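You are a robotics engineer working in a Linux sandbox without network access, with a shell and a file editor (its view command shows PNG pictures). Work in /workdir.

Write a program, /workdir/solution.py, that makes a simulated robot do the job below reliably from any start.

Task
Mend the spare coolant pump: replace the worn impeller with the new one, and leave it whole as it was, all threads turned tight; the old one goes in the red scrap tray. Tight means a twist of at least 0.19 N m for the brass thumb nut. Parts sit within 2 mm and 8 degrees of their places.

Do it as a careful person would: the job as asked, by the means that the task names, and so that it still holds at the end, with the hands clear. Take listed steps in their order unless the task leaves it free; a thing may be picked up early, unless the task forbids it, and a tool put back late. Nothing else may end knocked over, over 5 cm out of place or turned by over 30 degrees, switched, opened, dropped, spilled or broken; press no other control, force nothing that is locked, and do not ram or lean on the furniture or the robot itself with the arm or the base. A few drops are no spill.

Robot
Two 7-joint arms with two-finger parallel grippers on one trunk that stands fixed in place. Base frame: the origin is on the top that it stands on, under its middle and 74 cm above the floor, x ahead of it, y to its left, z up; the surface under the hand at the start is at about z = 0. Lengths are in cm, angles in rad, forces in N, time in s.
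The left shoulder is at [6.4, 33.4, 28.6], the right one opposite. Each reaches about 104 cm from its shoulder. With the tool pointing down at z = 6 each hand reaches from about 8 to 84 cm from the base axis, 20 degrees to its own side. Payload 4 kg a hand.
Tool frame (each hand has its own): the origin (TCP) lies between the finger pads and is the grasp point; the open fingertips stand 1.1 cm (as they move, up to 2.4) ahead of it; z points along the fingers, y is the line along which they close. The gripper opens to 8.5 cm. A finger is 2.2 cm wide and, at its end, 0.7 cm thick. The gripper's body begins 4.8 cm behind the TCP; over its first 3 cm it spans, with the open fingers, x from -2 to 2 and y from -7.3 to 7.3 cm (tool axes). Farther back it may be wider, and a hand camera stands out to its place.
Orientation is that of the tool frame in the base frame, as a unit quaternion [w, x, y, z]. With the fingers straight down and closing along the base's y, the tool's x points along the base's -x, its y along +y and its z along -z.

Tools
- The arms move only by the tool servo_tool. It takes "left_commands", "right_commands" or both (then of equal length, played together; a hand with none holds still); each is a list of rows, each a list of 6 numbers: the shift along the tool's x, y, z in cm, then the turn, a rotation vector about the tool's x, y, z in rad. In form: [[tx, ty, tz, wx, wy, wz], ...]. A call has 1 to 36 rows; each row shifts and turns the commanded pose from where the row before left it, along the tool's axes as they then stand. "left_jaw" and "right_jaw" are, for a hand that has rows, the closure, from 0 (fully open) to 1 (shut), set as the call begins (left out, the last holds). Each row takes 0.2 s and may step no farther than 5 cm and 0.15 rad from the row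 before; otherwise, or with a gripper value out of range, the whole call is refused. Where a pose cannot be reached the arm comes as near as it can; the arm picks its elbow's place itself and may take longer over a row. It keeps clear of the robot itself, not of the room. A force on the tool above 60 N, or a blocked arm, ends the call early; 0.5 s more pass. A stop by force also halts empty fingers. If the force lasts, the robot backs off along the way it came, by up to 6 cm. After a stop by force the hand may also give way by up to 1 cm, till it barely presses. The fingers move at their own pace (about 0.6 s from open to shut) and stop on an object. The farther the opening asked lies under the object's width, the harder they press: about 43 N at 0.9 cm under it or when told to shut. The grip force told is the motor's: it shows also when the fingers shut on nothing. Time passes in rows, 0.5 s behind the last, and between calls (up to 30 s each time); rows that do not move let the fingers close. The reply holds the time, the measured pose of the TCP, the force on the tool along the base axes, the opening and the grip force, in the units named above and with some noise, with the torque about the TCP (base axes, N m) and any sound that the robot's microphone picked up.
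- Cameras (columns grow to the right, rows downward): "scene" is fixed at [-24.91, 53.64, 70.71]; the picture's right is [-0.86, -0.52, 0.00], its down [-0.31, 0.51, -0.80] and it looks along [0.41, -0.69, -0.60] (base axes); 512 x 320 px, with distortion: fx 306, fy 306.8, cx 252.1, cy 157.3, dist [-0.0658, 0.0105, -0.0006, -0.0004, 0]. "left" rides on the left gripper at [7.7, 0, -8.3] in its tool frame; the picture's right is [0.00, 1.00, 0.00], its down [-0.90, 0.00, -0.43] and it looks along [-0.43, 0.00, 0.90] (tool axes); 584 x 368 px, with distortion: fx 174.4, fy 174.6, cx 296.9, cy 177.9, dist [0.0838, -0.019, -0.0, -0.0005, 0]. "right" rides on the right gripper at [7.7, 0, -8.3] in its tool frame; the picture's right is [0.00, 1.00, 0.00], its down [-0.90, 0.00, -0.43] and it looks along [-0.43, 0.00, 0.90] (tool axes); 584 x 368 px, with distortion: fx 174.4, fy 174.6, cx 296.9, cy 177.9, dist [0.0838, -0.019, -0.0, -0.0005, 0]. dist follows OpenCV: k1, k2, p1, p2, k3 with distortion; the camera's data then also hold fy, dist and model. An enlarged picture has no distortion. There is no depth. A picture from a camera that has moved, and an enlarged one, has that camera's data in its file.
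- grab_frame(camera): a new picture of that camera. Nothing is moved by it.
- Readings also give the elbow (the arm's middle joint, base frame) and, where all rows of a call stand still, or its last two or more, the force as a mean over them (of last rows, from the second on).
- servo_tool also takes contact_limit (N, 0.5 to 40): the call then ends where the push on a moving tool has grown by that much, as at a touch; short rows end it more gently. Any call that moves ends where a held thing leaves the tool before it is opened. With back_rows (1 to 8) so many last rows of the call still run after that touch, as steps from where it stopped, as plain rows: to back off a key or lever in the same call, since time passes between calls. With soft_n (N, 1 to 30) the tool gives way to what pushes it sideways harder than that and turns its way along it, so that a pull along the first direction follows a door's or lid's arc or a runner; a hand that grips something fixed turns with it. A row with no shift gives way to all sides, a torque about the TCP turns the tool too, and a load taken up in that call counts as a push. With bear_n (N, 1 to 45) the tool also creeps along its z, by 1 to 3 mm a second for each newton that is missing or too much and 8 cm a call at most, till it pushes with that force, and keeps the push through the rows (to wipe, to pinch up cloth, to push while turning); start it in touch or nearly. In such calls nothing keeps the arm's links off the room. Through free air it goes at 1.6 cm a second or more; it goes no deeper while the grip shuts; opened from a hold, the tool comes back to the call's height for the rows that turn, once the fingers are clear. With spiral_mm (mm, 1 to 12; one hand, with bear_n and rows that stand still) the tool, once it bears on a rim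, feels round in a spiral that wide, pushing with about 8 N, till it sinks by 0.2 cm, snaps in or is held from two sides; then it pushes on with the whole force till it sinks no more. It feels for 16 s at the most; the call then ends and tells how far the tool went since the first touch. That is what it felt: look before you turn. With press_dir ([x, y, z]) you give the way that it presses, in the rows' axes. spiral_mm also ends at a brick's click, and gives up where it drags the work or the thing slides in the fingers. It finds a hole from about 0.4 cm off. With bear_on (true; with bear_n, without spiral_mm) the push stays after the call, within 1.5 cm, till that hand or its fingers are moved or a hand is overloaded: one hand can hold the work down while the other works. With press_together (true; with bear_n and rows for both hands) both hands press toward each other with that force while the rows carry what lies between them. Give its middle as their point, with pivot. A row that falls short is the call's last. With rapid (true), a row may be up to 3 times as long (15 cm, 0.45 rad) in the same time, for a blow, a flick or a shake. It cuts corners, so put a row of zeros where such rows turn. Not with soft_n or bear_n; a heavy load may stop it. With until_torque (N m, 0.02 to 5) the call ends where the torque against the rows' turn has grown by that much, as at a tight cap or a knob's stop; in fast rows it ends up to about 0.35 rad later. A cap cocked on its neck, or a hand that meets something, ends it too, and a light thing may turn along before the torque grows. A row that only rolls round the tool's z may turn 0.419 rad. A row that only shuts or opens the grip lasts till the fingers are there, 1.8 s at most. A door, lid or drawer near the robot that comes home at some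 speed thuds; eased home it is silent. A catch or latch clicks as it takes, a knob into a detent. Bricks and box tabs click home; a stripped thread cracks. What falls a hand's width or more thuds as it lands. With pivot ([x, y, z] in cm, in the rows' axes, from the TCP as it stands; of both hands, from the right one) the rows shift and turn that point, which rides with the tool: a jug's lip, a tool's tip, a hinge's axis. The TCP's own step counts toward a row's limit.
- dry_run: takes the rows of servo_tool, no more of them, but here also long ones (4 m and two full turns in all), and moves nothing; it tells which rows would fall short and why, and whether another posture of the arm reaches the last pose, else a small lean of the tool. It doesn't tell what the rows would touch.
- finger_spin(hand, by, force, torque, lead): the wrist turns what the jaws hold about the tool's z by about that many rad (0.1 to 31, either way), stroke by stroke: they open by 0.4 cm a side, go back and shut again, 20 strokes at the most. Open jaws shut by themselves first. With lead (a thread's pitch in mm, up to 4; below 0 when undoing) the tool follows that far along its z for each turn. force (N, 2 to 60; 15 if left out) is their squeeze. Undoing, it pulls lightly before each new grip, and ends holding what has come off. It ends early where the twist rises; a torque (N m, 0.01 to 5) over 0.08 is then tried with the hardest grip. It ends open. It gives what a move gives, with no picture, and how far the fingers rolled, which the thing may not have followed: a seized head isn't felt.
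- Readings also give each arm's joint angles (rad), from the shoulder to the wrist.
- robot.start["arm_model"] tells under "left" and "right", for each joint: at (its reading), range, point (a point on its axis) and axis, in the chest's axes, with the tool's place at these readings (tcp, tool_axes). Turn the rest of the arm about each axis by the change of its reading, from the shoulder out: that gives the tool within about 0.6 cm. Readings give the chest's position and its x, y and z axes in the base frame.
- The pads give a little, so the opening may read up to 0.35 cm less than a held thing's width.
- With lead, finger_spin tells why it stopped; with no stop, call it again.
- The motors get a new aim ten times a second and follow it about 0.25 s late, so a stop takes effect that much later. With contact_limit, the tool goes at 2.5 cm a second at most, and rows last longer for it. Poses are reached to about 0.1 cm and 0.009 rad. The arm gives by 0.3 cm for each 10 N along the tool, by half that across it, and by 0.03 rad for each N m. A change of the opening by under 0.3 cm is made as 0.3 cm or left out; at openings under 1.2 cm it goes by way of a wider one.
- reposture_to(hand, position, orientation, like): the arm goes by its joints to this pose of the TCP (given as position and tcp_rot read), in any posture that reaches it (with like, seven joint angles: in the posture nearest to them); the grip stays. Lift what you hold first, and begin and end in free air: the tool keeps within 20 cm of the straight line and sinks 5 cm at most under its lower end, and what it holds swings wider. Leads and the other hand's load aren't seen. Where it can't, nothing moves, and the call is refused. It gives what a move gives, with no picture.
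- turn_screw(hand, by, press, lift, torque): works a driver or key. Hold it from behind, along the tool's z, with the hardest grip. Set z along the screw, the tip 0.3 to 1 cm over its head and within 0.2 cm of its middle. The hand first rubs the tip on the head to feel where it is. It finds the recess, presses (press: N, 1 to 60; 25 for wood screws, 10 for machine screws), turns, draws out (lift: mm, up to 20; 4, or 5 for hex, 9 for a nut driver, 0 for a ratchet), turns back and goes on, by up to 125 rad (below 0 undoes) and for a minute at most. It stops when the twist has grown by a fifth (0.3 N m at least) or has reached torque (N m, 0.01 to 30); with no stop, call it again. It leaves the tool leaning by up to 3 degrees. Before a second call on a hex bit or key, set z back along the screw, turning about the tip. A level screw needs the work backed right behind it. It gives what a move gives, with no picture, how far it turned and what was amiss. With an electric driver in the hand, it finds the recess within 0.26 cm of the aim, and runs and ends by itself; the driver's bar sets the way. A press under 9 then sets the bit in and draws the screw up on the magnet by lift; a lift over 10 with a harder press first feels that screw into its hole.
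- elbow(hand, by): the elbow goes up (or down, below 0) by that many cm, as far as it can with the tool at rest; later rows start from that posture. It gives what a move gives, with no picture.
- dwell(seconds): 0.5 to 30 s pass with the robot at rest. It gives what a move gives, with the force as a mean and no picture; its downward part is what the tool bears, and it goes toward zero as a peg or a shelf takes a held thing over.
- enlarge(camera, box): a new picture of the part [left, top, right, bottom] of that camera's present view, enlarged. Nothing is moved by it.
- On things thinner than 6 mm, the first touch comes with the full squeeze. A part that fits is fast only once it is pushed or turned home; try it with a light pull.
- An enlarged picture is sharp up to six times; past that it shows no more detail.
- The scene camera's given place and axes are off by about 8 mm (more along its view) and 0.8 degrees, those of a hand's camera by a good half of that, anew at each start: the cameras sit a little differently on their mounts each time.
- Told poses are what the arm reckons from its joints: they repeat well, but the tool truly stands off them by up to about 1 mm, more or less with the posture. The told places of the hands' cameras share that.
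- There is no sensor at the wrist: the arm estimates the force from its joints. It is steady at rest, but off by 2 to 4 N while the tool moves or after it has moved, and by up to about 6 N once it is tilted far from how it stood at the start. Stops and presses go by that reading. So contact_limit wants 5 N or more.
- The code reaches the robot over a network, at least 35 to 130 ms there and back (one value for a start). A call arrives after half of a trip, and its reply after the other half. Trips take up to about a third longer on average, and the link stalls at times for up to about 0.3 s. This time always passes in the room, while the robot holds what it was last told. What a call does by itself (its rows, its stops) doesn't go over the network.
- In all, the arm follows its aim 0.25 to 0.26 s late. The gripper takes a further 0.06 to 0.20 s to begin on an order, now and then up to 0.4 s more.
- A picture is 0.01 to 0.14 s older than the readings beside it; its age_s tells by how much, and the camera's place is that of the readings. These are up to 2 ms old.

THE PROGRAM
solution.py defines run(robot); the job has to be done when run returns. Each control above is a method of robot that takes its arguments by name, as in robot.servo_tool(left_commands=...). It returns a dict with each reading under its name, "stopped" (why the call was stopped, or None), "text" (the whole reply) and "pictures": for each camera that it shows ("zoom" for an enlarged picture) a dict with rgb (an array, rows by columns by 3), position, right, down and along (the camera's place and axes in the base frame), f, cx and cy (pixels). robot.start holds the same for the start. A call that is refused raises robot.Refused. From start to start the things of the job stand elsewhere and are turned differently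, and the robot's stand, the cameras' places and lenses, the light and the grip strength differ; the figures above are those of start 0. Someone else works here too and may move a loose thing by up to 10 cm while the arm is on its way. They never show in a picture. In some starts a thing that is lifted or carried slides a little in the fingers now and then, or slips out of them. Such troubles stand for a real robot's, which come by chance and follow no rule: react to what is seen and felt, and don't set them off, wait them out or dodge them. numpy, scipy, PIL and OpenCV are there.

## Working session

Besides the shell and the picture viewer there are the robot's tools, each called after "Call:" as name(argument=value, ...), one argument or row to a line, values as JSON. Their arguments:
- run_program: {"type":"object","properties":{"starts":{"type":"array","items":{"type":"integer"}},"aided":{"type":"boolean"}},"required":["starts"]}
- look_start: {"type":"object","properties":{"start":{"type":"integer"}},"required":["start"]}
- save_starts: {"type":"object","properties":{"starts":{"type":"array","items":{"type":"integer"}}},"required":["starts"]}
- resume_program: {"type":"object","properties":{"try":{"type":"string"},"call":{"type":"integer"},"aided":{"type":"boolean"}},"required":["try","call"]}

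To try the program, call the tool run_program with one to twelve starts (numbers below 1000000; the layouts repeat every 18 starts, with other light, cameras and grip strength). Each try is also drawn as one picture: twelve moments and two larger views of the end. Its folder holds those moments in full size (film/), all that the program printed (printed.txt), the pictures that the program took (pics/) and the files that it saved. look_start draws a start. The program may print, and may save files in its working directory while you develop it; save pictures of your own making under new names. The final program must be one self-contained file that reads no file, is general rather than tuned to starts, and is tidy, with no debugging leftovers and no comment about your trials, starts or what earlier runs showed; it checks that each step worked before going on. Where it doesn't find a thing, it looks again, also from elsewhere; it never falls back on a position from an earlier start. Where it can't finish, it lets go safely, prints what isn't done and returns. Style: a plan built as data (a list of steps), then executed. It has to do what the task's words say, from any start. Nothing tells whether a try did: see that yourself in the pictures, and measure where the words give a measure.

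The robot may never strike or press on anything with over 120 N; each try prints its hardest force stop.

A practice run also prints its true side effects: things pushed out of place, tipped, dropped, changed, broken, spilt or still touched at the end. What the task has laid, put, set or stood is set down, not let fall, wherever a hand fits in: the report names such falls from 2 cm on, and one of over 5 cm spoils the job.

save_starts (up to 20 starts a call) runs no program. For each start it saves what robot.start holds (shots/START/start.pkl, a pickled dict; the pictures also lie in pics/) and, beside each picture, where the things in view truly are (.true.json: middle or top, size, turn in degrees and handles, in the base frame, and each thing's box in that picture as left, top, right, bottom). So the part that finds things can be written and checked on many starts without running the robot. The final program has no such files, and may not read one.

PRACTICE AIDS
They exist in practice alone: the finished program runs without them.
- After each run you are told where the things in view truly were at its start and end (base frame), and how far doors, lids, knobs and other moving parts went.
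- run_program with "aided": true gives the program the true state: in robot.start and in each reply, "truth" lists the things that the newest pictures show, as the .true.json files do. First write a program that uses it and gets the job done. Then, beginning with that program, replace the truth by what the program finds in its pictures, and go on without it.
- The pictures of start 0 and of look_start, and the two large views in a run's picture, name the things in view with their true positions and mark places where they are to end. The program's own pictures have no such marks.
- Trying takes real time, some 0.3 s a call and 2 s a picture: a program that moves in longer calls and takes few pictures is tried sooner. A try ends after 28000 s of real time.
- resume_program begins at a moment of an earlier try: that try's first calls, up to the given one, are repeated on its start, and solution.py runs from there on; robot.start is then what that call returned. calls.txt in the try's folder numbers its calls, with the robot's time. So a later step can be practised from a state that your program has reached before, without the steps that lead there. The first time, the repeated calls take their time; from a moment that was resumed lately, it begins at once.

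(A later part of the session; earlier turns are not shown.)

```bash
cd /workdir && cat src/f_place.py
```

```text
# --------------------------------------------------------------------------------- workplace

TRAVEL, HOVER = 21.0, 4.0
OVER_PARTS, OVER_STUDS = 4.8, STUD_TOP + 1.0
HUB = Pose([20, 0, 28], tool_axes(0))
YAWS = np.arange(-180, 180, 15) * DEG
LEANS = np.arange(-60, 46, 7.5) * DEG
ON_A_LEVEL = (1, 1, 0.05, 0.003, 0.003, 0.15)


class Workplace:
    """What is known of the bench, and how the working arm moves and looks about over it."""

    def __init__(self, robot):
        self.arms = [Arm(robot, hand) for hand in ("left", "right")]
        self.arm, self.other = sorted(self.arms, key=lambda arm: abs(arm.pose.p[1]))
        self.parts, self.bench, self.strangers = pump_parts(), BenchMap(), []
        self.pump = self.tray = None
        self.load = self.held = None    # the part in the fingers and its pose in the tool's frame
        self.failures, self.dice = 0, np.random.default_rng(0)

    @property
    def pace(self):
        return 2.2 if self.load else 3.4

    def seat(self, part):
        return self.pump * Pose(part.seat)

    def on_seat(self, part):
        if part.lost or part.pose.tilt > 0.1:
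            return False
        off = part.pose.p - self.seat(part).p
        return length(off[:2]) < 0.3 and abs(off[2]) < (0.3 if part.period else 0.8)

    def things(self, but=None):
        """Solids of the known things; leaving out a seated part leaves out the whole pump."""
        with_pump = but is not self.pump and not (but and self.on_seat(but))
        solids = robot_solids(self.arms) + (pump_solids(self.pump) if with_pump else [])
        if self.tray:
            solids += fence(self.tray, TRAY_HALF - 0.2, 0.3, TRAY_RIM)
        for part in self.parts.values():
            if not (part.lost or part in (but, self.load) or self.on_seat(part) and not with_pump):
                solids += part_solids(part, part.pose)
        return solids

    def room(self, poses, gap, but=None):
        """How far hand, forearm and load stay from everything at these poses."""
        spheres = [self.arm.spheres(pose, gap) for pose in poses]
        if any(s is None for s in spheres):
            return -np.inf
        for pose in poses if self.load else ():
            spheres += [np.r_[(pose * self.held)([x, 0, r]), r] for x, r, _ in self.load.discs]
        return clearance(np.vstack(spheres), self.things(but) + self.strangers)

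    def ranked(self, options, gap, but=None):
        """Of pairs of a tool pose and its cost, the poses that leave room, the best first.

        After failures the costs are shaken up, so that the same thing is not tried for ever.
        """
        costs = {}
        for pose, cost in options:
            room = self.room([pose.shifted(z * UP) for z in (0, 3, 7)], gap, but)
            if room > 0.05:
                costs[pose] = (cost + max(0, 2.5 - room) + self.failures * self.dice.random()
                               + 3 * max(0, abs(self.arm.roll(pose)) - 2.0))
        return sorted(costs, key=costs.get)

    def off_pump(self, pose):
        return length(((pose * self.held).p - self.pump.p)[:2]) if self.load else np.inf

    def carried_at(self, pose, height):
        """A pose, raised until the load is at least this high."""
        lowest = self.load.corners(pose * self.held, 0)[:, 2].min()
        return pose.shifted(max(0, height - lowest) * UP)

    def exits(self, pose, toward):
        """Poses for free travel that lie a clear, straight move from a pose, the best first.

        A load is kept low and leaves the pump by a short way. Else the hand goes straight up,
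        or it slants away from the idle arm or toward its own shoulder.
        """
        ends, gap = [], self.arm.gap
        if self.off_pump(pose) < 7 and pose.p[2] > STUD_TOP:
            off = (pose * self.held).at_height(0).p - self.pump.p
            out = bearing(off + 2 * heading(bearing(toward.p - self.pump.p)))
            ends = [pose.shifted((8 + self.load.breadth) * heading(out + aside) - off)
                    for aside in (0, -0.5, 0.5)]
        elif self.load:
            ends = [self.carried_at(pose, height) for height in (OVER_PARTS, OVER_STUDS)]
        top = pose.at_height(max(pose.p[2], TRAVEL))
        inward = heading(bearing(self.arm.shoulder - pose.p))
        ends += [top, top.shifted(5 * heading(bearing(pose.p - self.other.shoulder)))]
        ends += [top.shifted(d * inward).swung(-0.012 * d * self.arm.roll(pose)) for d in (5, 12)]
        least, shares = min(self.room([pose], gap) - 0.2, 0.3), np.linspace(0.1, 0.9, 9)
        return [end for end in ends if self.room([end], gap) > 0
                and self.room([between(pose, end, share) for share in shares], gap) >= least]

    def detours(self, start, end):
        """Lists of corners that a way between two poses in free air may take."""
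        hub = HUB.at_height(max(start.p[2], end.p[2], HUB.p[2]))
        detours = [[], [Pose(start.p, end.R)], [Pose(end.p, start.R)], [hub],
                   [Pose(hub.p, start.R), Pose(hub.p, end.R)],
                   [start.at_height(36), end.at_height(36)]]
        if self.load:
            middle = between(start, end, 0.5).p
            detours += [[Pose(self.pump.p + 13 * heading(side) + middle[2] * UP, axes)]
                        for side in (bearing(middle - self.pump.p), 0) for axes in (start.R, end.R)]
        return detours

    def is_clear(self, way):
        """Whether a way keeps its distance from everything and takes no load over the pump."""
        ends = [way[0], way[-1]]
        least = np.clip(self.room(ends, self.arm.gap) - 0.2, 0, 1.0 if self.load else 1.5)
        return (min(map(self.off_pump, way)) >= min(9, *map(self.off_pump, ends)) - 1
                and self.room(way, self.arm.gap) >= least)

    def route(self, goal, then):
        """A short, clear way to a goal that the arm can follow, and on to the pose then."""
        here, options, blocked = self.arm.pose, [], set()
        if length((here.p - goal.p)[:2]) < 1.5 and length(row_between(here, goal)[3:]) < 0.2:
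            return [goal] if self.arm.can_follow([goal, then]) == 2 else None
        for (i, start), (j, end) in product(enumerate(self.exits(here, goal)),
                                            enumerate(self.exits(goal, here))):
            for vias in self.detours(start, end):
                legs = np.diff([pose.p for pose in (here, start, *vias, end, goal)], axis=0)
                options.append((length(legs).sum() + 5 * (i + j) + len(vias), start, vias, end))
        for _, start, vias, end in sorted(options, key=lambda option: option[0]):
            way = self.arm.sweep([start, *vias, end], self.pace)[:-1] + [end]
            if blocked.isdisjoint(way) and self.is_clear(way):
                checks = [*way[:-1:len(way) // 30 + 1], end, goal, then]
                count = self.arm.can_follow(checks)
                if count == len(checks):
                    return way + [goal]
                blocked.add(checks[count])
                if len(blocked) > 9 or blocked & {goal, then}:
                    break
        return None

    def move(self, *poses, **options):
        """Move the arm, and notice if its load is lost on the way."""
        stopped = self.arm.move(*poses, **options)
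        self.check_load(stopped)
        return stopped

    def check_load(self, stopped=None):
        if self.load and ("left the tool" in str(stopped) or self.arm.gap < self.load.width - 0.5):
            part, self.load = self.load, None
            part.pose, part.lost, part.tumbled = self.arm.pose * self.held, True, True
            raise Trouble(f"the {part.name} slipped out of the fingers")

    def go_above(self, poses, above, gap=None):
        """Travel to a height above an early one of the poses that the arm gets to; returns it."""
        for rank in np.unique(np.int32(np.geomspace(1, len(poses) + 0.5, 20))) if poses else ():
            pose = poses[rank - 1]
            way = self.route(pose.shifted(above * UP), pose)
            if way:
                stopped = self.move(*way, gap=gap, step=self.pace)
                if stopped or length(self.arm.pose.p - way[-1].p) > 1:
                    raise Trouble("the arm did not get where it was sent")
                return pose
        raise OutOfReach("the arm finds no way there")

    def go_to_view(self, place, yaw=0.0):
        """Bring the hand near a place and a yaw, for a look."""
        nearer = HUB.at_height(max(place[2], TRAVEL)).p - place
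        options = [(Pose(place + share * nearer, tool_axes(y)),
                    3 * abs(wrap(y - yaw)) + 0.6 * share * length(nearer))
                   for y in YAWS for share in (0, 0.2, 0.5, 0.8)]
        options = [option for option in options if self.room(option[:1], self.arm.gap) > 1]
        self.go_above(self.ranked(options, self.arm.gap), 0)

    def glance(self):
        """A wide picture, which also goes into the map of the bench."""
        view = self.arm.look_wide()
        load = self.load.corners(self.arm.pose * self.held, 0.5) if self.load else None
        self.bench.update(view, self.things(), load)
        return view

    def look_for(self, name, detect, near=None):
        """Look from one place after another until detect finds the thing."""
        side = np.sign(self.other.shoulder[1])
        views = [((24, 8 * side, 42), 0), ((20, 22 * side, 36), 0), ((20, -8 * side, 36), 0),
                 ((14, 8 * side, 40), 2.2 * side), ((22, 36 * side, 36), 1.2 * side)]
        if near is not None:
            views[:0] = [((near[0], near[1] + aside * side, 27), yaw * side)
                         for aside, yaw in ((0, 0), (0, 3.0), (-18, 1.6), (5, 1.6))]
        for place, yaw in views:
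            with suppress(OutOfReach):
                self.go_to_view(np.array(place, float), yaw)
                found = detect(self.glance())
                if found:
                    return found
        raise Trouble(f"the {name} is nowhere to be seen")

    def patches(self, view, colour, z, least, most):
        """Places of the patches of a colour that have a fitting area and are no known part."""
        known = [solid for part in self.parts.values() if part.colour == colour and not part.lost
                 for solid in part_solids(part, part.pose)]
        found = view.blobs(view.colours(self.bench.wood)[colour] & view.clear_of(known, 0.2), z)
        return [place for place, area in found if least < area < most and length(place) < 85]

    def detect_pump(self, view):
        for place in sorted(self.patches(view, "green", 7, 6, 150), key=length)[:4]:
            zoom = [self.arm.look_at(place + box((-11, 11), (-11, 11), (6,)))]
            guesses = [upright(place - 7 * UP, yaw) for yaw in np.arange(0, 180, 3) * DEG]
            fits = [locate(zoom, closed_pump_edges, [rough.swung(a * DEG) for a in range(-4, 5)],
                           1.0, (1, 1, 1, 0.01, 0.01, 0.05))
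                    for rough in search(zoom, pump_outline, guesses, 7, 0.3)]
            pose, support = max(fits, key=lambda fit: fit[1])
            if support > 0.6:
                away = bearing(pose.p - self.arm.shoulder)
                return upright(pose.at_height(0).p, away + wrap(pose.yaw - away, np.pi))
        return None

    def detect_tray(self, view):
        for place in self.patches(view, "red", 1.5, 40, 400):
            guesses = [upright(place - 1.5 * UP, yaw) for yaw in np.arange(0, 180, 5) * DEG]
            pose, support = locate([view], tray_edges, guesses, 5, ON_A_LEVEL)
            if support > 0.55:
                return pose
        return None

    def detect_part(self, view, part):
        area, last = np.pi * part.radius * part.breadth, part.pose or self.pump
        places = self.patches(view, part.colour, part.height / 3, 0.3 * area, 2.5 * area)
        if part.tumbled:
            on_top = self.patches(view, part.colour, PIN_TOP, 0.3 * area, 2.5 * area)
            places += [place for place in on_top
                       if length((place - self.pump.p)[:2]) < 7 + part.radius]
            if length((last.p - self.seat(part).p)[:2]) < 4:
                places.append(self.seat(part).at_height(PIN_TOP).p)
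        for place in sorted(places, key=lambda place: length((place - last.p)[:2]))[:5]:
            if part.tumbled:
                pose = self.examine(part, place)
            else:
                pose = self.inspect(part, upright(place * [1, 1, 0], last.yaw), 2, part.period / 2)
            if pose and all(other.lost or length(other.pose.p - pose.p) > 1
                            for other in self.parts.values() if other.colour == part.colour):
                return pose
        return None

    def inspect(self, part, guess, reach=1.0, swing=0.1):
        """An upright part's pose from a close look near a guess, or None if it is not there."""
        def edges(eye):
            model = part.edges(eye)
            return model[(guess.p[2] < 5) | (guess.p[2] + model[:, 2] > COVER_SEAT)]

        view = self.arm.look_at(part.corners(guess, reach))
        turns = np.arange(-swing, swing + 0.01, 0.05) if part.period else [0]
        guesses = [guess.swung(angle) for angle in turns]
        pose, support = locate([view], edges, guesses, reach, ON_A_LEVEL)
        return upright(pose.at_height(guess.p[2]).p, pose.yaw) if support > 0.55 else None

    def examine(self, part, place):
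        """The pose of a part that may lie any way up near a place, or None if it is not there."""
        slope = self.arm.pose(self.arm.mount.p) - place
        low, high = (-2.4, 2.5) if place[2] > 5 else (0, 1.3 + part.breadth)
        middles = place + np.outer(np.arange(low, high, 0.4), slope / slope[2])
        frame = (middles[:, None] + (part.radius + 1) * box((-1, 1), (-1, 1), [0])).reshape(-1, 3)
        if any_way_up([self.arm.look_at(frame)], part, middles[1::3])[1] < 0.5:
            return None
        views = []
        for swing in (0, -1.6 * np.sign(self.arm.roll(self.arm.pose))):
            self.go_to_view(place + 9 * UP, self.arm.pose.yaw + swing)
            views.append(self.arm.look_at(frame))
        pose, support = any_way_up(views, part, middles)
        return pose if support > 0.55 else None

    def find(self, part):
        if part.lost:
            part.pose = self.look_for(part.name, lambda view: self.detect_part(view, part),
                                      part.pose and part.pose.p)
            part.lost = False
        if part.tumbled and self.on_seat(part):
            part.pose, part.tumbled = self.seat(part).at_height(part.pose.p[2]), False
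        elif part.tumbled and part.pose.tilt < 0.2 and part.pose.p[2] < 0.22:
            part.pose, part.tumbled = upright(part.pose.at_height(0).p, part.pose.yaw), False

    def calibrate(self):
        """Fit the camera's mount and the pump's place to pictures taken from several sides."""
        side, shots = np.sign(self.other.shoulder[1]), []
        for x, z, yaw in ((0, 30, 0), (STUD_OFFSET, 20, 0), (0, 19, -0.5), (-STUD_OFFSET, 19, 0),
                          (-STUD_OFFSET, 20, 1.3), (-2, 20, 2.6), (-2, 30, 2.6)):
            self.go_to_view(self.pump([x, 0, z]), side * yaw)
            view = self.arm.look_at(self.pump(box((-8, 8), (-3, 3), (NUT_SEAT, 14.5))))
            pose, support = locate([view], closed_pump_edges, [self.pump], 1.8,
                                   (1, 1, 1, 0.01, 0.01, 0.03))
            if support > 0.55:
                shots.append((view, view.match(closed_pump_edges, pose, 2)))
        if len(shots) < 5:
            raise Trouble("too few pictures show the pump")

        def solution(x):
            return (self.arm.mount * Pose(0.4 * x[:3], turn(0.006 * x[3:6])),
                    self.pump * upright([x[6], x[7], 0], 0.03 * x[8]))

        def misfits(x):
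            mount, pump = solution(x)
            errors = [x]
            for (view, (*matches, weight, _)), play in zip(shots, x[9:].reshape(-1, 6)):
                view.camera = view.tool * Pose(0.04 * play[:3], turn(0.0015 * play[3:])) * mount
                errors.append(1.5 * weight * np.tanh(view.misfit(matches, pump) / 1.5))
            return np.concatenate(errors)

        self.arm.mount, self.pump = solution(least_squares(misfits, np.zeros(9 + 6 * len(shots))).x)

    def free_spots(self, part, taken=()):
        """Poses on bare bench where a part can lie, with their costs, the best first."""
        bench, spots = self.bench, []
        cells = bench.cells[::3, ::3].reshape(-1, 3)
        reach = length((cells - self.arm.shoulder)[:, :2])
        handy = (reach > 27) & (reach < 68) & (length(cells - self.pump.p) < 35)
        cells, reach = cells[handy], reach[handy]
        free = np.minimum(bench.depth(~bench.covered),
                          level_distances(bench.cells, self.things() + list(taken)).min(-1))
        free = np.where(bench.bare, np.minimum(free, bench.depth(bench.top)), 0)
        tall = [solid for solid in self.things() + self.strangers if solid[5] > 6]
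        seat = self.seat(part).at_height(0).p
        lines = seat + np.linspace(0, 1, 20)[:, None, None] * (cells - seat)
        over_things = sum((level_distances(lines, solids).min(-1) < part.breadth + 0.5).mean(0)
                          for solids in (self.things(), tall))
        awkward = ((0.15 + 0.2 * over_things) * length(cells - seat)
                   + 0.1 * np.maximum(0, reach - 62)
                   + 0.5 * np.maximum(0, 9 - level_distances(cells, tall).min(-1))
                   + 0.3 * np.maximum(0, 20 - length((cells - self.other.shoulder)[:, :2]))
                   + 0.2 * np.maximum(0, -cells[:, 0]))
        for angle in np.arange(-90, 90, 30) * DEG if part.radius > part.breadth else [0]:
            along = heading(self.pump.yaw + angle)
            margin = np.min([free[bench.index(cells + x * along)] - r for x, r, _ in part.discs], 0)
            costs = awkward + np.maximum(0, 5 - margin) + 0.6 * abs(angle)
            spots += [(costs[k], k, bearing(along)) for k in np.flatnonzero(margin > 1.5)]
        spots, chosen = sorted(spots), []
        while spots and len(chosen) < 25:
            cost, best, yaw = spots[0]
            chosen.append((upright(cells[best], yaw), cost))
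            spots = [spot for spot in spots if length(cells[spot[1]] - cells[best]) > 2.5]
        return chosen
```

```bash
cd /workdir && cat src/g_job.py src/h_plan.py
```

```text
# --------------------------------------------------------------------------------------- job

TOUCH, PRESS, TIGHT = 8, 27, 0.27


class Job(Workplace):
    """The steps of the repair. Each can be begun again after it has raised Trouble."""

    def survey(self):
        self.pump = self.look_for("pump", self.detect_pump)
        self.arm, self.other = sorted(
            self.arms, key=lambda arm: abs(length((arm.shoulder - self.pump.p)[:2]) - 50))
        self.note_closed_pump()
        self.other.stand_clear(self.pump.p)
        self.tray = self.look_for("scrap tray", self.detect_tray)
        self.find(self.parts["new impeller"])
        self.bench.covered[:] = False
        self.glance()
        self.strangers = self.bench.strangers(self.things())
        self.calibrate()
        self.note_closed_pump()

    def note_closed_pump(self):
        for part in self.parts.values():
            if part.name != "new impeller":
                part.pose, part.lost = self.seat(part), False

    def make_way(self, place):
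        """Turn the idle arm's shoulder out of the way of work near it; returns whether it had to."""
        swing = abs(self.other.facing_for(place) - self.other.facing)
        needed = length((place - self.other.shoulder)[:2]) < 18.5 and swing > 0.3
        if needed:
            self.stand_back()
            self.other.stand_clear(place)
        return needed

    def hover(self, poses, above, gap=None):
        """Go above one of the poses, having the idle arm make way if need be."""
        try:
            return self.go_above(poses, above, gap)
        except OutOfReach:
            if not (poses and self.make_way(poses[0].p)):
                raise
            return self.go_above(poses, above, gap)

    def grips(self, part, leans):
        """Grips of a part, the best first; one of the cover has to suit its seat as well."""
        axis, grips = part.pose.R[:, 2], []
        for yaw in YAWS + bearing(axis):
            askew = abs(axis @ heading(yaw + np.pi / 2))
            if askew < 0.2:
                grips += [(part.grip(yaw, lean), 5 * askew) for lean in leans]
            if part.tumbled and (askew < 0.6 or part.name == "cap"):
                cost = askew + 3 * np.sin(2 * np.arcsin(min(askew, 1)))
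                grips += [(part.grip(yaw) * Pose(shift), cost + abs(shift[0]) - 3 * shift[2])
                          for shift in box((-0.7, 0, 0.7), [0], (0, -0.35, -0.7))]
        options = []
        for grip, cost in grips:
            relative = part.pose.inverse() * grip
            cost += 0.3 * abs(grip.yaw) + 3 * (np.pi - relative.tilt)
            if part.name == "cover":
                seated = self.seat(part) * relative
                cramped = self.room([seated], part.opening, self.pump) < 2
                cost += 0.5 * abs(seated.yaw) + 10 * cramped
            options.append((grip, cost))
        return self.ranked(options, part.opening, part)

    def approach(self, part, leans):
        """Hover over a part, following it if it has been moved; returns the pose for the grip."""
        for _ in range(6):
            self.find(part)
            grip = self.hover(self.grips(part, leans), HOVER, part.opening)
            if self.on_seat(part) or part.tumbled:
                return grip
            seen = self.inspect(part, part.pose)
            part.lost = not seen
            if seen:
                shift, part.pose = seen.p - part.pose.p, seen
                if length(shift) < 0.25:
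                    return grip.shifted(shift)
        raise Trouble(f"the {part.name} is not where it was seen")

    def lower_to(self, goal, step, slack):
        """Go down until a touch; one that comes too early may be noise and is tried once more."""
        for _ in range(2):
            self.move(goal, step=step, contact_limit=TOUCH)
            if length(self.arm.pose.p - goal.p) < slack:
                return True
        return False

    def lower_round(self, part, grip):
        if not self.lower_to(grip, 0.45, 0.3):
            part.lost = part.tumbled = True
            raise Trouble(f"the fingers did not get down round the {part.name}")

    def check_grip(self, part):
        if abs(self.arm.gap - part.width) > 0.35:
            part.lost = part.tumbled = True
            raise Trouble(f"the fingers did not close on the {part.name}")

    def take(self, part, leans=LEANS):
        grip = self.approach(part, leans)
        self.lower_round(part, grip)
        self.arm.set_gap(0)
        self.check_grip(part)
        self.load, self.held = part, self.arm.pose.inverse() * part.pose
        height = OVER_STUDS if part.pose.p[2] > 5 else 0
        self.move(self.carried_at(self.arm.pose.shifted(UP), height), step=0.4)

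    def let_go(self):
        part, self.load = self.load, None
        self.arm.set_gap(part.opening)
        part.pose = self.arm.pose * self.held
        self.move(self.arm.pose.shifted(HOVER * UP), step=1.5)

    def set_down(self, goal, level):
        """Lower the load to the tool pose goal until it touches, let go and see where it lies."""
        part = self.load
        self.lower_to(goal.shifted(-0.8 * UP), 0.22, 1.8)
        self.let_go()
        guess = upright(part.pose.at_height(level).p, part.pose.yaw)
        seen = not part.tumbled and self.inspect(part, guess, 1.5, 0.3)
        part.pose, part.lost, part.tumbled = seen or part.pose, not seen, not seen

    def righted(self):
        """The load's axes at the lean that stands it upright, or else lays it on its side."""
        x, y, z = self.held.R[:, 2]
        leans = np.array([0, -1, 1, -2, 2]) * np.pi / 2 - np.arctan2(x, -z) * (abs(y) < 0.7)
        lean = next(lean for lean in leans if LEANS[0] - 0.03 < lean < LEANS[-1] + 0.03)
        return tool_axes(0, lean) @ self.held.R

    def easy_to_take(self, part, pose):
        """Whether the hand will have room for its next grip of a part that lies at this pose."""
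        grips = [part.grip(bearing(pose.R[:, 2]) + side, lean * np.sin(pose.tilt), pose)
                 for side, lean in ((0, LEANS[-2]), (np.pi, LEANS[1]))]
        return any(self.room([grip, grip.at_height(TRAVEL)], part.opening) > 1.5 for grip in grips)

    def lay_aside(self):
        part, cover = self.load, self.parts["cover"]
        for _ in range(4):
            kept = self.free_spots(cover)[:1] if part is not cover and self.on_seat(cover) else []
            options = []
            for spot, cost in self.free_spots(part, part_solids(cover, kept[0][0]) if kept else []):
                lying = part.resting(spot.p, self.righted())
                for angle in (0, np.pi) if part is cover else YAWS[::2]:
                    pose = lying.swung(spot.yaw + angle - lying.yaw, spot.p)
                    tool, hard = pose * self.held.inverse(), not self.easy_to_take(part, pose)
                    options.append((tool, cost + 0.4 * abs(tool.yaw) + 5 * hard))
            goal = self.go_above(self.ranked(options, part.opening), OVER_PARTS)
            self.glance()
            distances = level_distances(self.bench.cells, part_solids(part, goal * self.held))
            if (self.bench.covered & (distances.min(-1) < 1.2)).sum() < 4:
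                return self.set_down(goal, 0)
        raise Trouble(f"there is no free place for the {part.name}")

    def put_on_bench(self, part):
        """See that a part stands upright on the bench, turning it over in stages if need be."""
        for _ in range(6):
            self.find(part)
            if part.pose.p[2] < 5 and not part.tumbled:
                return
            self.take(part, (0,) if self.on_seat(part) else LEANS)
            self.lay_aside()
        raise Trouble(f"the {part.name} does not stand on the bench")

    def in_tray(self, part):
        middle = self.tray.inverse()(part.pose(part.height / 2 * UP))
        return not part.lost and (np.abs(middle) < TRAY_HALF + [-1.5, -1.5, 2.3]).all()

    def scrap(self, part):
        self.find(part)
        if self.in_tray(part) and self.failures > 2:
            return
        self.take(part, (0,) if self.on_seat(part) else LEANS)
        for _ in range(4):
            options = []
            for spot in box((-3, 0, 3), (-1.5, 0, 1.5), (TRAY_FLOOR,)):
                for lean in LEANS:
                    lying = part.resting(self.tray(spot), tool_axes(0, lean) @ self.held.R)
                    cost = 6 * np.sin(lying.tilt) + 0.15 * length(spot)
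                    options += [(lying.swung(yaw, self.tray(spot)) * self.held.inverse(),
                                 cost + 0.2 * abs(yaw)) for yaw in YAWS[::2] if cost < 3.6]
            goal = self.go_above(self.ranked(options, part.opening), OVER_PARTS + 1)
            before = self.tray
            self.tray = (self.detect_tray(self.glance())
                         or self.look_for("scrap tray", self.detect_tray, before.p))
            swing = wrap(self.tray.yaw - before.yaw, np.pi)
            if length(self.tray.p - before.p) < 0.8 and abs(swing) < 0.1:
                break
        self.set_down(self.go_above([goal], OVER_PARTS), TRAY_FLOOR)
        self.tray = self.look_for("scrap tray", self.detect_tray, self.arm.pose.p)
        self.find(part)
        if not self.in_tray(part):
            raise Trouble(f"the {part.name} is not in the tray")

    def wrist_room(self, nut):
        """The lean and the longest run of yaws at which the hand has room round a nut's stud."""
        seat = self.seat(nut)
        yaws = bearing(seat.p - self.arm.shoulder) + np.arange(-150, 151, 10) * DEG
        for lean in (0, 0.17, 0.3):
            runs = [[]]
            for yaw in yaws:
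                if self.room([nut.grip(yaw, lean, seat)], nut.opening, self.pump) > 1.2:
                    runs[-1].append(yaw)
                else:
                    runs.append([])
            run = max(runs, key=len)
            if len(run) > 7:
                return lean, sorted(sorted(run, key=lambda yaw: abs(yaw - yaws.mean()))[:24])
        raise OutOfReach(f"there is no room to turn the {nut.name}")

    def stroke_ends(self, nut, yaws):
        """How far the hand, where it is, can swing clockwise and counterclockwise round a nut."""
        swings = np.array(yaws) - np.mean(yaws) - wrap(self.arm.pose.yaw - np.mean(yaws))
        ends = []
        for way in (np.r_[0, swings[swings < 0][::-1]], np.r_[0, swings[swings > 0]]):
            count = min(self.arm.can_follow([self.arm.pose.swung(a, self.seat(nut).p).shifted(z * UP)
                                             for a in way]) for z in (0, 7))
            ends.append(way[-1] if count == len(way) else way[max(count - 2, 0)])
        if ends[1] - ends[0] < 0.6:
            raise OutOfReach(f"there is no room to turn the {nut.name}")
        return ends

    def swing(self, nut, grip, start, end, shut, pace=0.25, pull=0.0, **options):
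        """Swing round a nut, open or turning it; grip is the pose at no swing, on the tight nut.

        Returns the angle that was reached and whether the twist stopped the hand.
        """
        seat = self.seat(nut).p

        def rise(angle):
            lead = shut * PITCH * (angle - start) / (2 * np.pi)
            return np.clip(nut.pose.p[2] - seat[2] + lead, 0, THREAD_TURNS * PITCH)

        poses, pace = [], pace if grip.tilt > 3.1 else min(pace, 0.14)
        for share in np.linspace(0, 1, int(abs(end - start) / pace) + 2)[1:]:
            angle = start + share * (end - start)
            poses.append(grip.swung(angle, seat).shifted((rise(angle) + share * pull) * UP))
        stopped = self.move(*poses, twist=0.4, gap=0 if shut else nut.opening, wait=2, rapid=True,
                            **options)
        middle = (start + end) / 2
        reached = middle + wrap(self.arm.pose.yaw - grip.yaw - middle)
        nut.pose = nut.pose.at_height(seat[2] + rise(reached))
        if shut:
            self.check_grip(nut)
        if stopped and "torque" not in stopped:
            raise Trouble(f"the hand was stopped while turning the {nut.name}")
        return reached, bool(stopped)

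    def reach_nut(self, nut):
        """Put the open fingers round a nut on its stud; returns the grip and the stroke's ends."""
        self.make_way(nut.pose.p)
        lean, yaws = self.wrist_room(nut)
        options = [(nut.grip(yaw, lean), 0.3 * abs(wrap(yaw))) for yaw in yaws[3:-1]]
        grip = self.go_above(self.ranked(options, nut.opening, nut), HOVER, nut.opening)
        self.lower_round(nut, grip)
        return grip.shifted(self.seat(nut).p - nut.pose.p), *self.stroke_ends(nut, yaws)

    def unscrew(self, nut):
        self.find(nut)
        if not self.on_seat(nut):
            return self.put_on_bench(nut)
        grip, low, high = self.reach_nut(nut)
        left = 2 * np.pi * (THREAD_TURNS + 0.2 - (nut.pose.p[2] - NUT_SEAT) / PITCH)
        angle = 0
        while left > -2 * np.pi * THREAD_TURNS:
            left -= high - low
            self.swing(nut, grip, angle, low, shut=False)
            angle, _ = self.swing(nut, grip, low, high, shut=True, pull=0.3 * (left < 0))
            if left < 0 and self.comes_off(nut, grip):
                self.lay_aside()
                return self.put_on_bench(nut)
        raise Trouble(f"the {nut.name} does not come off")

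    def comes_off(self, nut, grip):
        """Pull lightly at the gripped nut, and lift it off if it is free."""
        start = self.arm.pose
        self.load, self.held = nut, grip.inverse() * self.seat(nut)
        self.move(start.shifted(0.8 * UP), step=0.12, contact_limit=TOUCH)
        if self.arm.pose.p[2] < start.p[2] + 0.4:
            self.load = None
            self.move(start)
            return False
        self.move(start.shifted(2 * UP), step=0.4)
        return True

    def measure_load(self):
        """See exactly how the load sits in the fingers."""
        part = self.load
        view = self.arm.look_at(part.corners(self.arm.pose * self.held, 0.4))
        self.check_load()
        guess = self.arm.pose * self.held
        pose, support = locate([view], part.edges, [guess], 0.25,
                               (0.2, 0.2, 0.04, 0.005, 0.005, 0.05))
        if support < 0.6 or length(pose.p - guess.p) > 0.18 + 0.05 * self.failures:
            raise Trouble(f"the {part.name} has shifted in the fingers")
        self.held = self.arm.pose.inverse() * pose

    def insert(self, part, depth, yaws=YAWS):
        """Bring the load over its pin or studs and down until its underside is at depth."""
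        entry = self.seat(part).at_height(part.entry + 0.3)
        if part.period:
            turns = [0] if part.name == "cover" else np.arange(4) * part.period
        else:
            turns = np.array(yaws) - (entry * self.held.inverse()).yaw
        options = [entry.swung(a) * self.held.inverse() for a in turns]
        options = [(pose, 0.3 * abs(pose.yaw)) for pose in options]
        options = self.ranked(options, part.opening, self.pump)
        entry = self.hover(options, OVER_STUDS - entry.p[2]) * self.held
        self.measure_load()
        above = entry * self.held.inverse()
        self.move(above)
        goal = above.shifted((depth - entry.p[2]) * UP)
        if not self.lower_to(goal.shifted(-0.3 * UP), 0.15, 0.55):
            self.move(wait=3, bear_n=12, spiral_mm=3, press_dir=(-UP @ self.arm.pose.R).tolist())
        if self.arm.pose.p[2] > goal.p[2] + 0.25:
            raise Trouble(f"the {part.name} does not go down")

    def fetch(self, part, lean=0.0):
        """Take a part; one that only a strongly leaning hand reaches is first laid nearer."""
        self.put_on_bench(part)
        self.make_way(self.seat(part).p)
        try:
            self.take(part, (lean,))
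        except OutOfReach:
            self.take(part)
            self.lay_aside()
            self.put_on_bench(part)
            self.take(part, (lean,))

    def check_seat(self, part, within):
        seen = self.inspect(part, self.seat(part), 0.5)
        if not seen or length(seen.p - self.seat(part).p) > within:
            part.lost = part.tumbled = True
            raise Trouble(f"the {part.name} is not on its seat")
        part.pose = self.seat(part)

    def fit(self, part):
        self.find(part)
        if not self.on_seat(part):
            self.fetch(part)
            self.insert(part, part.seat[2])
            self.let_go()
        self.check_seat(part, 0.3)

    def press_home(self, part):
        """Push on a part with shut fingertips."""
        self.fit(part)
        top = self.seat(part)((part.height + fingertip(0)) * UP)
        options = [(Pose(top, tool_axes(yaw)), 0.3 * abs(yaw)) for yaw in YAWS]
        touch = self.go_above(self.ranked(options, 0, self.pump), HOVER, 0)
        self.move(touch.shifted(0.8 * UP), wait=2)
        pressed = self.move(touch.shifted(-2.2 * UP), step=0.1, contact_limit=PRESS)
        proud = self.arm.pose.p[2] - top[2]
        self.move(touch.shifted(HOVER * UP))
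        self.arm.set_gap(part.opening)
        if not pressed or proud > 0.35:
            raise Trouble(f"the {part.name} is not home")
        self.check_seat(part, 0.25)

    def screw_on(self, nut):
        """Start a nut and run it down tight; one that keeps failing on its stud is started anew."""
        self.find(nut)
        if self.failures == 3:
            self.unscrew(nut)
        if not self.on_seat(nut):
            lean, yaws = self.wrist_room(nut)
            self.fetch(nut, lean)
            self.insert(nut, NUT_SEAT + THREAD_TURNS * PITCH, yaws[3:-1])
            self.let_go()
            nut.pose = self.seat(nut).shifted(THREAD_TURNS * PITCH * UP)
        grip, low, high = self.reach_nut(nut)
        angle, turned, tight = 0, 0, False
        while not tight:
            if turned > 2 * np.pi * (THREAD_TURNS + 3):
                raise Trouble(f"the {nut.name} does not get tight")
            self.swing(nut, grip, angle, high, shut=False)
            angle, snug = self.swing(nut, grip, high, low, shut=True, until_torque=TIGHT)
            turned += high - angle
            if snug or turned > 2 * np.pi * (THREAD_TURNS + 0.3):
                start = min(high, max(angle, low + 1.3))
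                angle, tight = self.tighten(nut, grip, angle, max(low, start - 1.3), start)
        self.arm.set_gap(nut.opening)
        self.move(self.arm.pose.shifted(HOVER * UP), step=1.5)
        self.check_seat(nut, 0.2)

    def tighten(self, nut, grip, angle, low, high):
        """Turn until the pads slip round the nut; it is tight if it stops each other try at once."""
        limit = {"until_torque": TIGHT}
        for options in (limit, {}, limit, limit):
            self.arm.set_gap(nut.opening)
            self.swing(nut, grip, angle, high, shut=False)
            angle, stopped = self.swing(nut, grip, high, low, shut=True, pace=0.07, **options)
            if options and not (stopped and high - angle < 0.5):
                return angle, False
        return angle, True

    def stand_back(self):
        self.go_to_view(HUB.at_height(36).p)

    def recover(self):
        """Get the hand free and empty after a step has gone wrong."""
        if not self.load and self.arm.gap < 7:
            self.arm.set_gap(self.arm.gap + 1.3)
        if self.arm.pose.p[2] < 32:
            self.move(self.arm.pose.shifted(5 * UP), step=0.5)
        if self.load:
            self.lay_aside()

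    def give_up(self):
        if self.load:
            self.move(self.arm.pose.at_height(1.5), step=0.4, contact_limit=TOUCH)
            self.let_go()
        self.stand_back()


# -------------------------------------------------------------------------------------- plan

ATTEMPTS = 8
PLAN = [
    ("find the pump, the tray and the new impeller", Job.survey),
    ("unscrew the near nut", Job.unscrew, "near nut"),
    ("unscrew the far nut", Job.unscrew, "far nut"),
    ("lift off the cover", Job.put_on_bench, "cover"),
    ("pull off the shaft cap", Job.put_on_bench, "cap"),
    ("put the worn impeller in the scrap tray", Job.scrap, "worn impeller"),
    ("fit the new impeller", Job.fit, "new impeller"),
    ("put on the shaft cap", Job.fit, "cap"),
    ("press the shaft cap home", Job.press_home, "cap"),
    ("put on the cover", Job.fit, "cover"),
    ("screw the far nut tight", Job.screw_on, "far nut"),
    ("screw the near nut tight", Job.screw_on, "near nut"),
    ("take the hand clear", Job.stand_back),
]


def carry_out(job, title, action, *names):
    """Try one step until it has worked; returns whether it has."""
    for job.failures in range(ATTEMPTS):
        try:
            if job.failures:
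                job.recover()
            action(job, *(job.parts[name] for name in names))
            return True
        except (Trouble, job.arm.robot.Refused) as trouble:
            print(f"{title}: {trouble}")
    return False


def run(robot):
    job = Job(robot)
    for done, step in enumerate(PLAN):
        if not carry_out(job, *step):
            with suppress(Trouble, robot.Refused):
                job.give_up()
            print("Not done: " + "; ".join(title for title, *_ in PLAN[done:]))
            return
    print("The pump is mended.")
```

```bash
cd /workdir && cat dev/build.py dev/lg.sh dev/ed.py; cat dev/ov.py; cat dev/inject.py
```

```text
"""build.py final | dev [stop] | resume RUN STEP [stop] [prelude.py]"""
import sys,glob,base64,pickle,zlib
src=''.join(open(f).read() for f in sorted(glob.glob('/workdir/src/*.py')))
a=sys.argv[1:]
pre=''.join(open(x).read() for x in a if x.endswith('.py')); a=[x for x in a if not x.endswith('.py')]
if a[0]=='dev': src+=f'\nRESUME=None;STOP={a[1] if len(a)>1 else 99}\n'+open('/workdir/dev/wrap.py').read()+pre
if a[0]=='resume':
    b=open(glob.glob(f'/workdir/runs/{a[1]}/**/state{a[2]}.bin',recursive=True)[0],'rb').read()
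    print('call',pickle.loads(zlib.decompress(b))['n'])
    src+=f'\nRESUME={base64.b64encode(b)!r};STOP={a[3] if len(a)>3 else 99}\n'+open('/workdir/dev/wrap.py').read()+pre
compile(src,'solution.py','exec'); open('/workdir/solution.py','w').write(src)
#!/bin/bash
# lg.sh RUN PATTERN before after
grep -v ' pic[0-9]*$' /workdir/runs/$1/log.txt | sed -E 's/stopped in row ([0-9]+) \((left|right) hand\): /S\1 /; s/the force on the tool changed.*/contact/; s/the torque grew.*/torque/; s/ +/ /g; s/servo //' | grep -m${5:-1} -B$3 -A$4 -- "$2" | cut -c1-${W:-190}
def sub(f,*pairs):
    p=f'/workdir/src/{f}'; s=open(p).read()
    for a,b in zip(pairs[::2],pairs[1::2]):
        assert a in s,(f,a); s=s.replace(a,b)
    open(p,'w').write(s)
def cut(f,a,b,new):
    """replace from marker a up to (not including) marker b"""
    p=f'/workdir/src/{f}'; s=open(p).read(); i=s.index(a); j=s.index(b,i) if b else len(s)
    open(p,'w').write(s[:i]+new+s[j:])
import sys,glob; sys.path.insert(0,'/workdir/dev')
from cam import load
from PIL import Image
for f in sorted(glob.glob('/workdir/src/*.py')): exec(open(f).read())
np.set_printoptions(precision=3, suppress=True, linewidth=170)
Z=lambda r:sorted(glob.glob(f'/workdir/runs/{r}/pics/*zoom.png'))
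def overlay(v,edges,pose,size=(560,400),txt='',pad=12):
    _,px,_=v.trace(edges,pose); lo=np.maximum(px.min(0)-pad,0); hi=np.minimum(px.max(0)+pad,v.size)
    s=min(np.array(size)/np.maximum(hi-lo,10)); c=(lo+hi)/2; M=np.array([[s,0,size[0]/2-s*c[0]],[0,s,size[1]/2-s*c[1]]])
    im=cv2.warpAffine(v.rgb,M,size,flags=cv2.INTER_CUBIC); im=(255*(im/255.)**.7).astype(np.uint8)
    for p,ok in zip(px@M[:,:2].T+M[:,2],v.shows(px)): cv2.circle(im,(int(round(p[0])),int(round(p[1]))),1,(255,0,0) if ok else (0,0,255),-1)
    cv2.putText(im,txt,(3,14),0,.45,(0,255,255),1)
    return im
def sheet(ims,n,out='/tmp/m.png'):
    ims=list(ims)+[np.zeros_like(ims[0])]*(-len(ims)%n)
    Image.fromarray(np.vstack([np.hstack(ims[i:i+n]) for i in range(0,len(ims),n)])).save(out)
import pickle
def views(run):
    """lazy list: V(i) -> View of the i-th picture that the program took; .truth attached"""
    P=pickle.load(open(f'/workdir/runs/{run}/pics.pkl','rb')); fs=[f for f in sorted(glob.glob(f'/workdir/runs/{run}/pics/*.png'),key=lambda f:int(f.split('/')[-1].split('_')[0]))][-len(P):]
    def V(i):
        n,k,p,R,mp,mR,g,t=P[i]; v=View(load(fs[i]),Pose(p,R),Pose(mp,mR),g); v.truth=t; v.file=fs[i]; return v
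    V.files=fs; V.n=len(P); return V

def prelude(job):
    """practice only: drop the load at random moments, mostly over the pump"""
    rng=np.random.default_rng(int(np.asarray(job.arm.robot._r.start['pictures']['scene']['rgb'],np.int64).sum())+SALT)
    plain=job.move; left=[DROPS]
    def move(*poses,**o):
        if job.load and len(poses)>3 and left[0] and job.failures==0 and not job.load.tumbled and rng.random()<RATE.get(job.load.name,.4):
            path=[job.arm.pose,*poses]
            fine=[(k,between(a,b,s)) for k,(a,b) in enumerate(zip(path,path[1:])) for s in np.arange(0,1,1/max(1,length(a.p-b.p)))]
            fine=[f for f in fine if length(((f[1]*job.held).p-job.pump.p)[:2])<7.5]
            if fine:
                k,P=fine[rng.integers(len(fine))]; left[0]-=1
                plain(*poses[:k],P,**o); L=job.arm.pose*job.held
                print('INJECT',job.load.name,np.round(job.pump.inverse()(L.p),1))
                job.arm.move(*poses[k:k+2],gap=job.load.width+1.0); job.arm.set_gap(0); job.check_load()
        return plain(*poses,**o)
    job.move=move
DROPS=3; SALT=0; RATE={'cover':.12}
```

```bash
cd /workdir; cat dev/wrap.py; for s in 24 33 37; do echo "=== $s"; grep '!!' runs/036_start$s/log.txt | cut -c1-200; done; W=220 dev/lg.sh 036_start24 'does not go down' 14 6
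```

```text
# ======== dev wrapper (not part of the final program)
import pickle, base64, zlib, traceback, time
np.set_printoptions(precision=2, suppress=True, linewidth=200)
LOG=[]
def log(*a): LOG.append(' '.join(str(x) for x in a))
def ps(p): return 'None' if p is None else f'{p.p} y{p.yaw/DEG:.1f} t{min(p.tilt,np.pi-p.tilt)/DEG:.1f}'
class Shim:
    def __init__(s, robot, start, n=0):
        s._r=robot; s.start=start; s.Refused=robot.Refused; s.truth=[]; s.n=n; s.t=0; s.pics=[]; s.job=None
    def __getattr__(s,n):
        f=getattr(s._r,n)
        def g(**k):
            try: r=f(**k)
            except s.Refused as e:
                s.n+=1; log(f'  #{s.n} {n} REFUSED',str(e)[:200]); raise
            s.n+=1; s.t=r.get('clock',s.t); h=k.get('hand') or ('left' if 'left_commands' in k else 'right' if 'right_commands' in k else s.job.arm.hand)
            if r.get('truth'): s.truth=r['truth']
            if n=='dry_run':
                if 'fall short' in r['text']: log(f'  #{s.n} dry',len(k[h+'_commands']),r['text'][-170:])
            elif n in('enlarge','grab_frame'):
                A=s.job.arm; s.pics.append((s.n,n,A.pose.p,A.pose.R,A.mount.p,A.mount.R,A.gap,s.truth)); log(f'  #{s.n} {n} pic{len(s.pics)-1}')
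            elif n!='dwell':
                w,x,y,z=r[h+'_tcp_rot']; P=Pose(r[h+'_position'],Rotation.from_quat([x,y,z,w]).as_matrix())
                ex=[l[:110] for l in r['text'].split('\n') if not l.startswith(('left','right','chest','clock','head'))]
                log(f'  #{s.n} t{s.t} {n[:5]} {h[0]}',len(k.get(h+'_commands',[])),ps(P),'F',np.array(r[h+'_ft_force']),'g',r[h+'_finger_gap'],round(r[h+'_finger_force']),'e%.0f'%r[h+'_elbow'][2],ex or '')
            return r
        return g
TN={'near nut':'brass thumb nut','far nut':'brass thumb nut','cover':'pump cover','cap':'white shaft cap'}
def tr(job,name): return [(t.get('centre',t.get('top')),t['yaw'],t.get('tilt')) for t in job.arm.robot.truth if t['name']==TN.get(name,name)]
def after(cls,name,fn):
    f=getattr(cls,name)
    def g(s,*a,**k):
        r=f(s,*a,**k); fn(s,r,*a); return r
    setattr(cls,name,g)
_locate=locate
def locate(v,e,g,*a):
    r=_locate(v,e,g,*a); log('    locate',getattr(e,'__name__','?'),ps(r[0]),'sup %.2f'%r[1],'d',r[0].p-g[0].p); return r
_any=any_way_up
def any_way_up(v,p,m):
    r=_any(v,p,m); log('    any',len(v),p.name,r[0]([0,0,p.height/2]),'t%.0f sup %.2f'%(r[0].tilt/DEG,r[1])); return r
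after(Workplace,'examine',lambda s,r,p,pl:log('    examine',p.name,pl,'->',r and f'{r([0,0,p.height/2])} t{r.tilt/DEG:.0f} b{bearing(r.R[:,2])/DEG:.0f}','true',tr(s,p.name)))
after(Workplace,'inspect',lambda s,r,p,*a:log('    inspect',p.name,ps(r),'true',tr(s,p.name)))
def _route(s,r,g,t):
    if r and s.load:
        P=np.array([s.pump.inverse()((p*s.held).p) for p in [s.arm.pose,*r]]); d=np.diff(P,axis=0); keep=length(d)>.05; d=d[keep]; P=np.vstack([P[:1],P[1:][keep]]); u=d/length(d)[:,None]
        c=[0]+[k+1 for k in range(len(u)-1) if u[k]@u[k+1]<.995]+[len(P)-1]
        log('    carry',s.load.name,'%.0f'%length(d).sum(),*['(%.0f,%.0f,%.0f)'%tuple(P[k]) for k in c],'rows',len(r))
after(Workplace,'route',_route)
after(Job,'measure_load',lambda s,r:log('    held',ps(s.held),'true',tr(s,s.load.name)))
after(Workplace,'calibrate',lambda s,r:log('    calib',ps(s.pump),s.arm.mount.p,'true',tr(s,'cover'),'strangers',len(s.strangers)))
_print=print
NOWHERE=[]
def print(*a):
    _print(*a); log('!!',*a)
    if 'nowhere' in str(a):
        NOWHERE.append(1)
        if len(NOWHERE)==2: raise RuntimeError('cut short')
def freeze(job,k):
    R=job.arm.robot
    def enc(v):
        if isinstance(v,Pose): return ('Pose',v.p,v.R)
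        return v
    st={k_:v for k_,v in R.start.items() if k_!='pictures'}; st['pictures']={c:dict(p,rgb=np.zeros_like(p['rgb'])) for c,p in R.start['pictures'].items()}
    D=lambda o,skip:{a:enc(v) for a,v in vars(o).items() if a not in skip and type(v).__name__!='function'}
    return zlib.compress(pickle.dumps(dict(k=k,n=R.n,start=st,hand=job.arm.hand,arms=[D(a,('robot','picture')) for a in job.arms],bench=D(job.bench,('cells',)),
        parts={n:dict(pose=enc(p.pose),lost=p.lost,tumbled=p.tumbled) for n,p in job.parts.items()},job=D(job,('arms','arm','other','parts','bench','load','robot','dice','move')))))
def run(robot):
    k0=0
    if RESUME:
        S=pickle.loads(zlib.decompress(base64.b64decode(RESUME))); R=Shim(robot,S['start'],S['n']); job=Job(R); k0=S['k']
        def put(o,d):
            for a,v in d.items(): setattr(o,a,Pose(*v[1:]) if isinstance(v,tuple) and v and isinstance(v[0],str) and v[0]=='Pose' else v)
        for a,d in zip(job.arms,S['arms']): put(a,d)
        job.arm,job.other=sorted(job.arms,key=lambda a:a.hand!=S['hand']); put(job.bench,S['bench']); put(job,S['job'])
        for n,d in S['parts'].items(): put(job.parts[n],d)
    else:
        R=Shim(robot,robot.start); job=Job(R)
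    R.job=job
    try:
        if 'prelude' in globals(): prelude(job)
        for k in range(k0,min(STOP,len(PLAN))):
            open(f'state{k}.bin','wb').write(freeze(job,k)); log(f'== step {k} {PLAN[k][0]} at call {R.n} t {R.t} cpu {time.process_time():.0f}')
            if not carry_out(job,*PLAN[k]): print('GAVE UP at',k); break
        else:
            open(f'state{STOP}.bin','wb').write(freeze(job,STOP)); print('done')
    except RuntimeError as e: _print('DEV STOP',e)
    except Exception: print('\n'.join(l for l in traceback.format_exc().split('\n') if l.strip(' ^~'))[-700:])
    open('log.txt','w').write('\n'.join(LOG)+'\n'); pickle.dump(R.pics,open('pics.pkl','wb'))
=== 24
!! unscrew the far nut: the far nut slipped out of the fingers
!! put on the cover: the cover does not go down
!! done
=== 33
!! lift off the cover: the arm did not get where it was sent
!! lift off the cover: the cover slipped out of the fingers
!! done
=== 37
!! fit the new impeller: the new impeller is not on its seat
!! fit the new impeller: the fingers did not close on the new impeller
!! done
 #269 t483.4 r 26 [-6.03 19.54 7.53] y149.9 t0.1 F [0. 0.6 0.7] g 5.08 0 e52 
 locate edges [-6.02 19.63 -0.01] y-120.0 t0.0 sup 1.00 d [-0.02 0.01 -0.01]
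 inspect cover [-6.02 19.63 0. ] y-120.0 t0.0 true [([-6.0, 19.6, 1.8], -120.0, 0)]
 #272 t487.1 r 9 [-5.95 19.58 3.45] y149.9 t0.1 F [-0.2 0.6 1.4] g 5.08 0 e50 
 #273 t488.1 r 1 [-5.95 19.58 3.47] y149.9 t0.1 F [-0.2 0. 2.6] g 3.74 39 e50 
 #274 t489.3 r 3 [-5.96 19.61 4.46] y149.9 t0.1 F [ 0. 0.6 -0.8] g 3.74 39 e50 
 carry cover 27 (10,15,1) (10,15,5) (7,10,14) (0,0,14) rows 23
 #276 t495.8 r 29 [ 8.66 9.96 18.01] y0.3 t0.2 F [-3.1 1.9 -1.8] g 3.74 39 e66 
 locate cover_edges [ 8.79 9.98 14.55] y90.3 t0.2 sup 0.93 d [ 0.03 -0. 0.02]
 held [0.11 0.01 3.45] y-90.1 t0.0 true [([8.7, 10.0, 16.4], 90.0, 0)]
 #279 t497.9 r 1 [ 8.62 10.02 17.19] y0.2 t0.3 F [-2.1 1.4 -1.6] g 3.74 38 e66 
 #280 t502.4 r 21 [ 8.71 10.02 14.75] y-0.3 t0.3 F [-0.3 -0.7 -1.3] g 3.74 40 e66 ['S20 contact
 #281 t503.7 r 5 [ 8.71 10.04 14.74] y-0.3 t0.3 F [ 0.4 -1. -1.9] g 3.74 39 e66 ['S4 contact
 #282 t520.9 r 3 [ 8.73 10.04 14.64] y0.2 t0.2 F [-4.4 -7. 10. ] g 3.74 39 e66 ['the right tool went since the first touch: [0.0, -0.02, -0.11]']
!! put on the cover: the cover does not go down
 #283 t523.5 r 10 [ 8.9 10.34 19.22] y0.8 t0.2 F [-1.3 -0.6 -2.5] g 3.74 39 e67 
 carry cover 26 (0,-0,16) (5,11,16) (13,13,5) rows 14
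 #285 t528.4 r 19 [-4.52 22.35 8.27] y89.9 t0.2 F [-1.3 -0.3 -0.1] g 3.74 39 e54 
 #287 t534.0 r 26 [-4.57 22.4 3.74] y90.3 t0.1 F [-1.8 -0.4 2.8] g 3.74 39 e52 ['S24 contact
 #288 t535.0 r 1 [-4.52 22.36 3.75] y90.3 t0.0 F [-1.8 -0.6 2.5] g 5.15 0 e52 
 #289 t536.1 r 3 [-4.57 22.27 7.79] y90.3 t0.1 F [-3.8 -0.1 0.2] g 5.15 0 e54 
```

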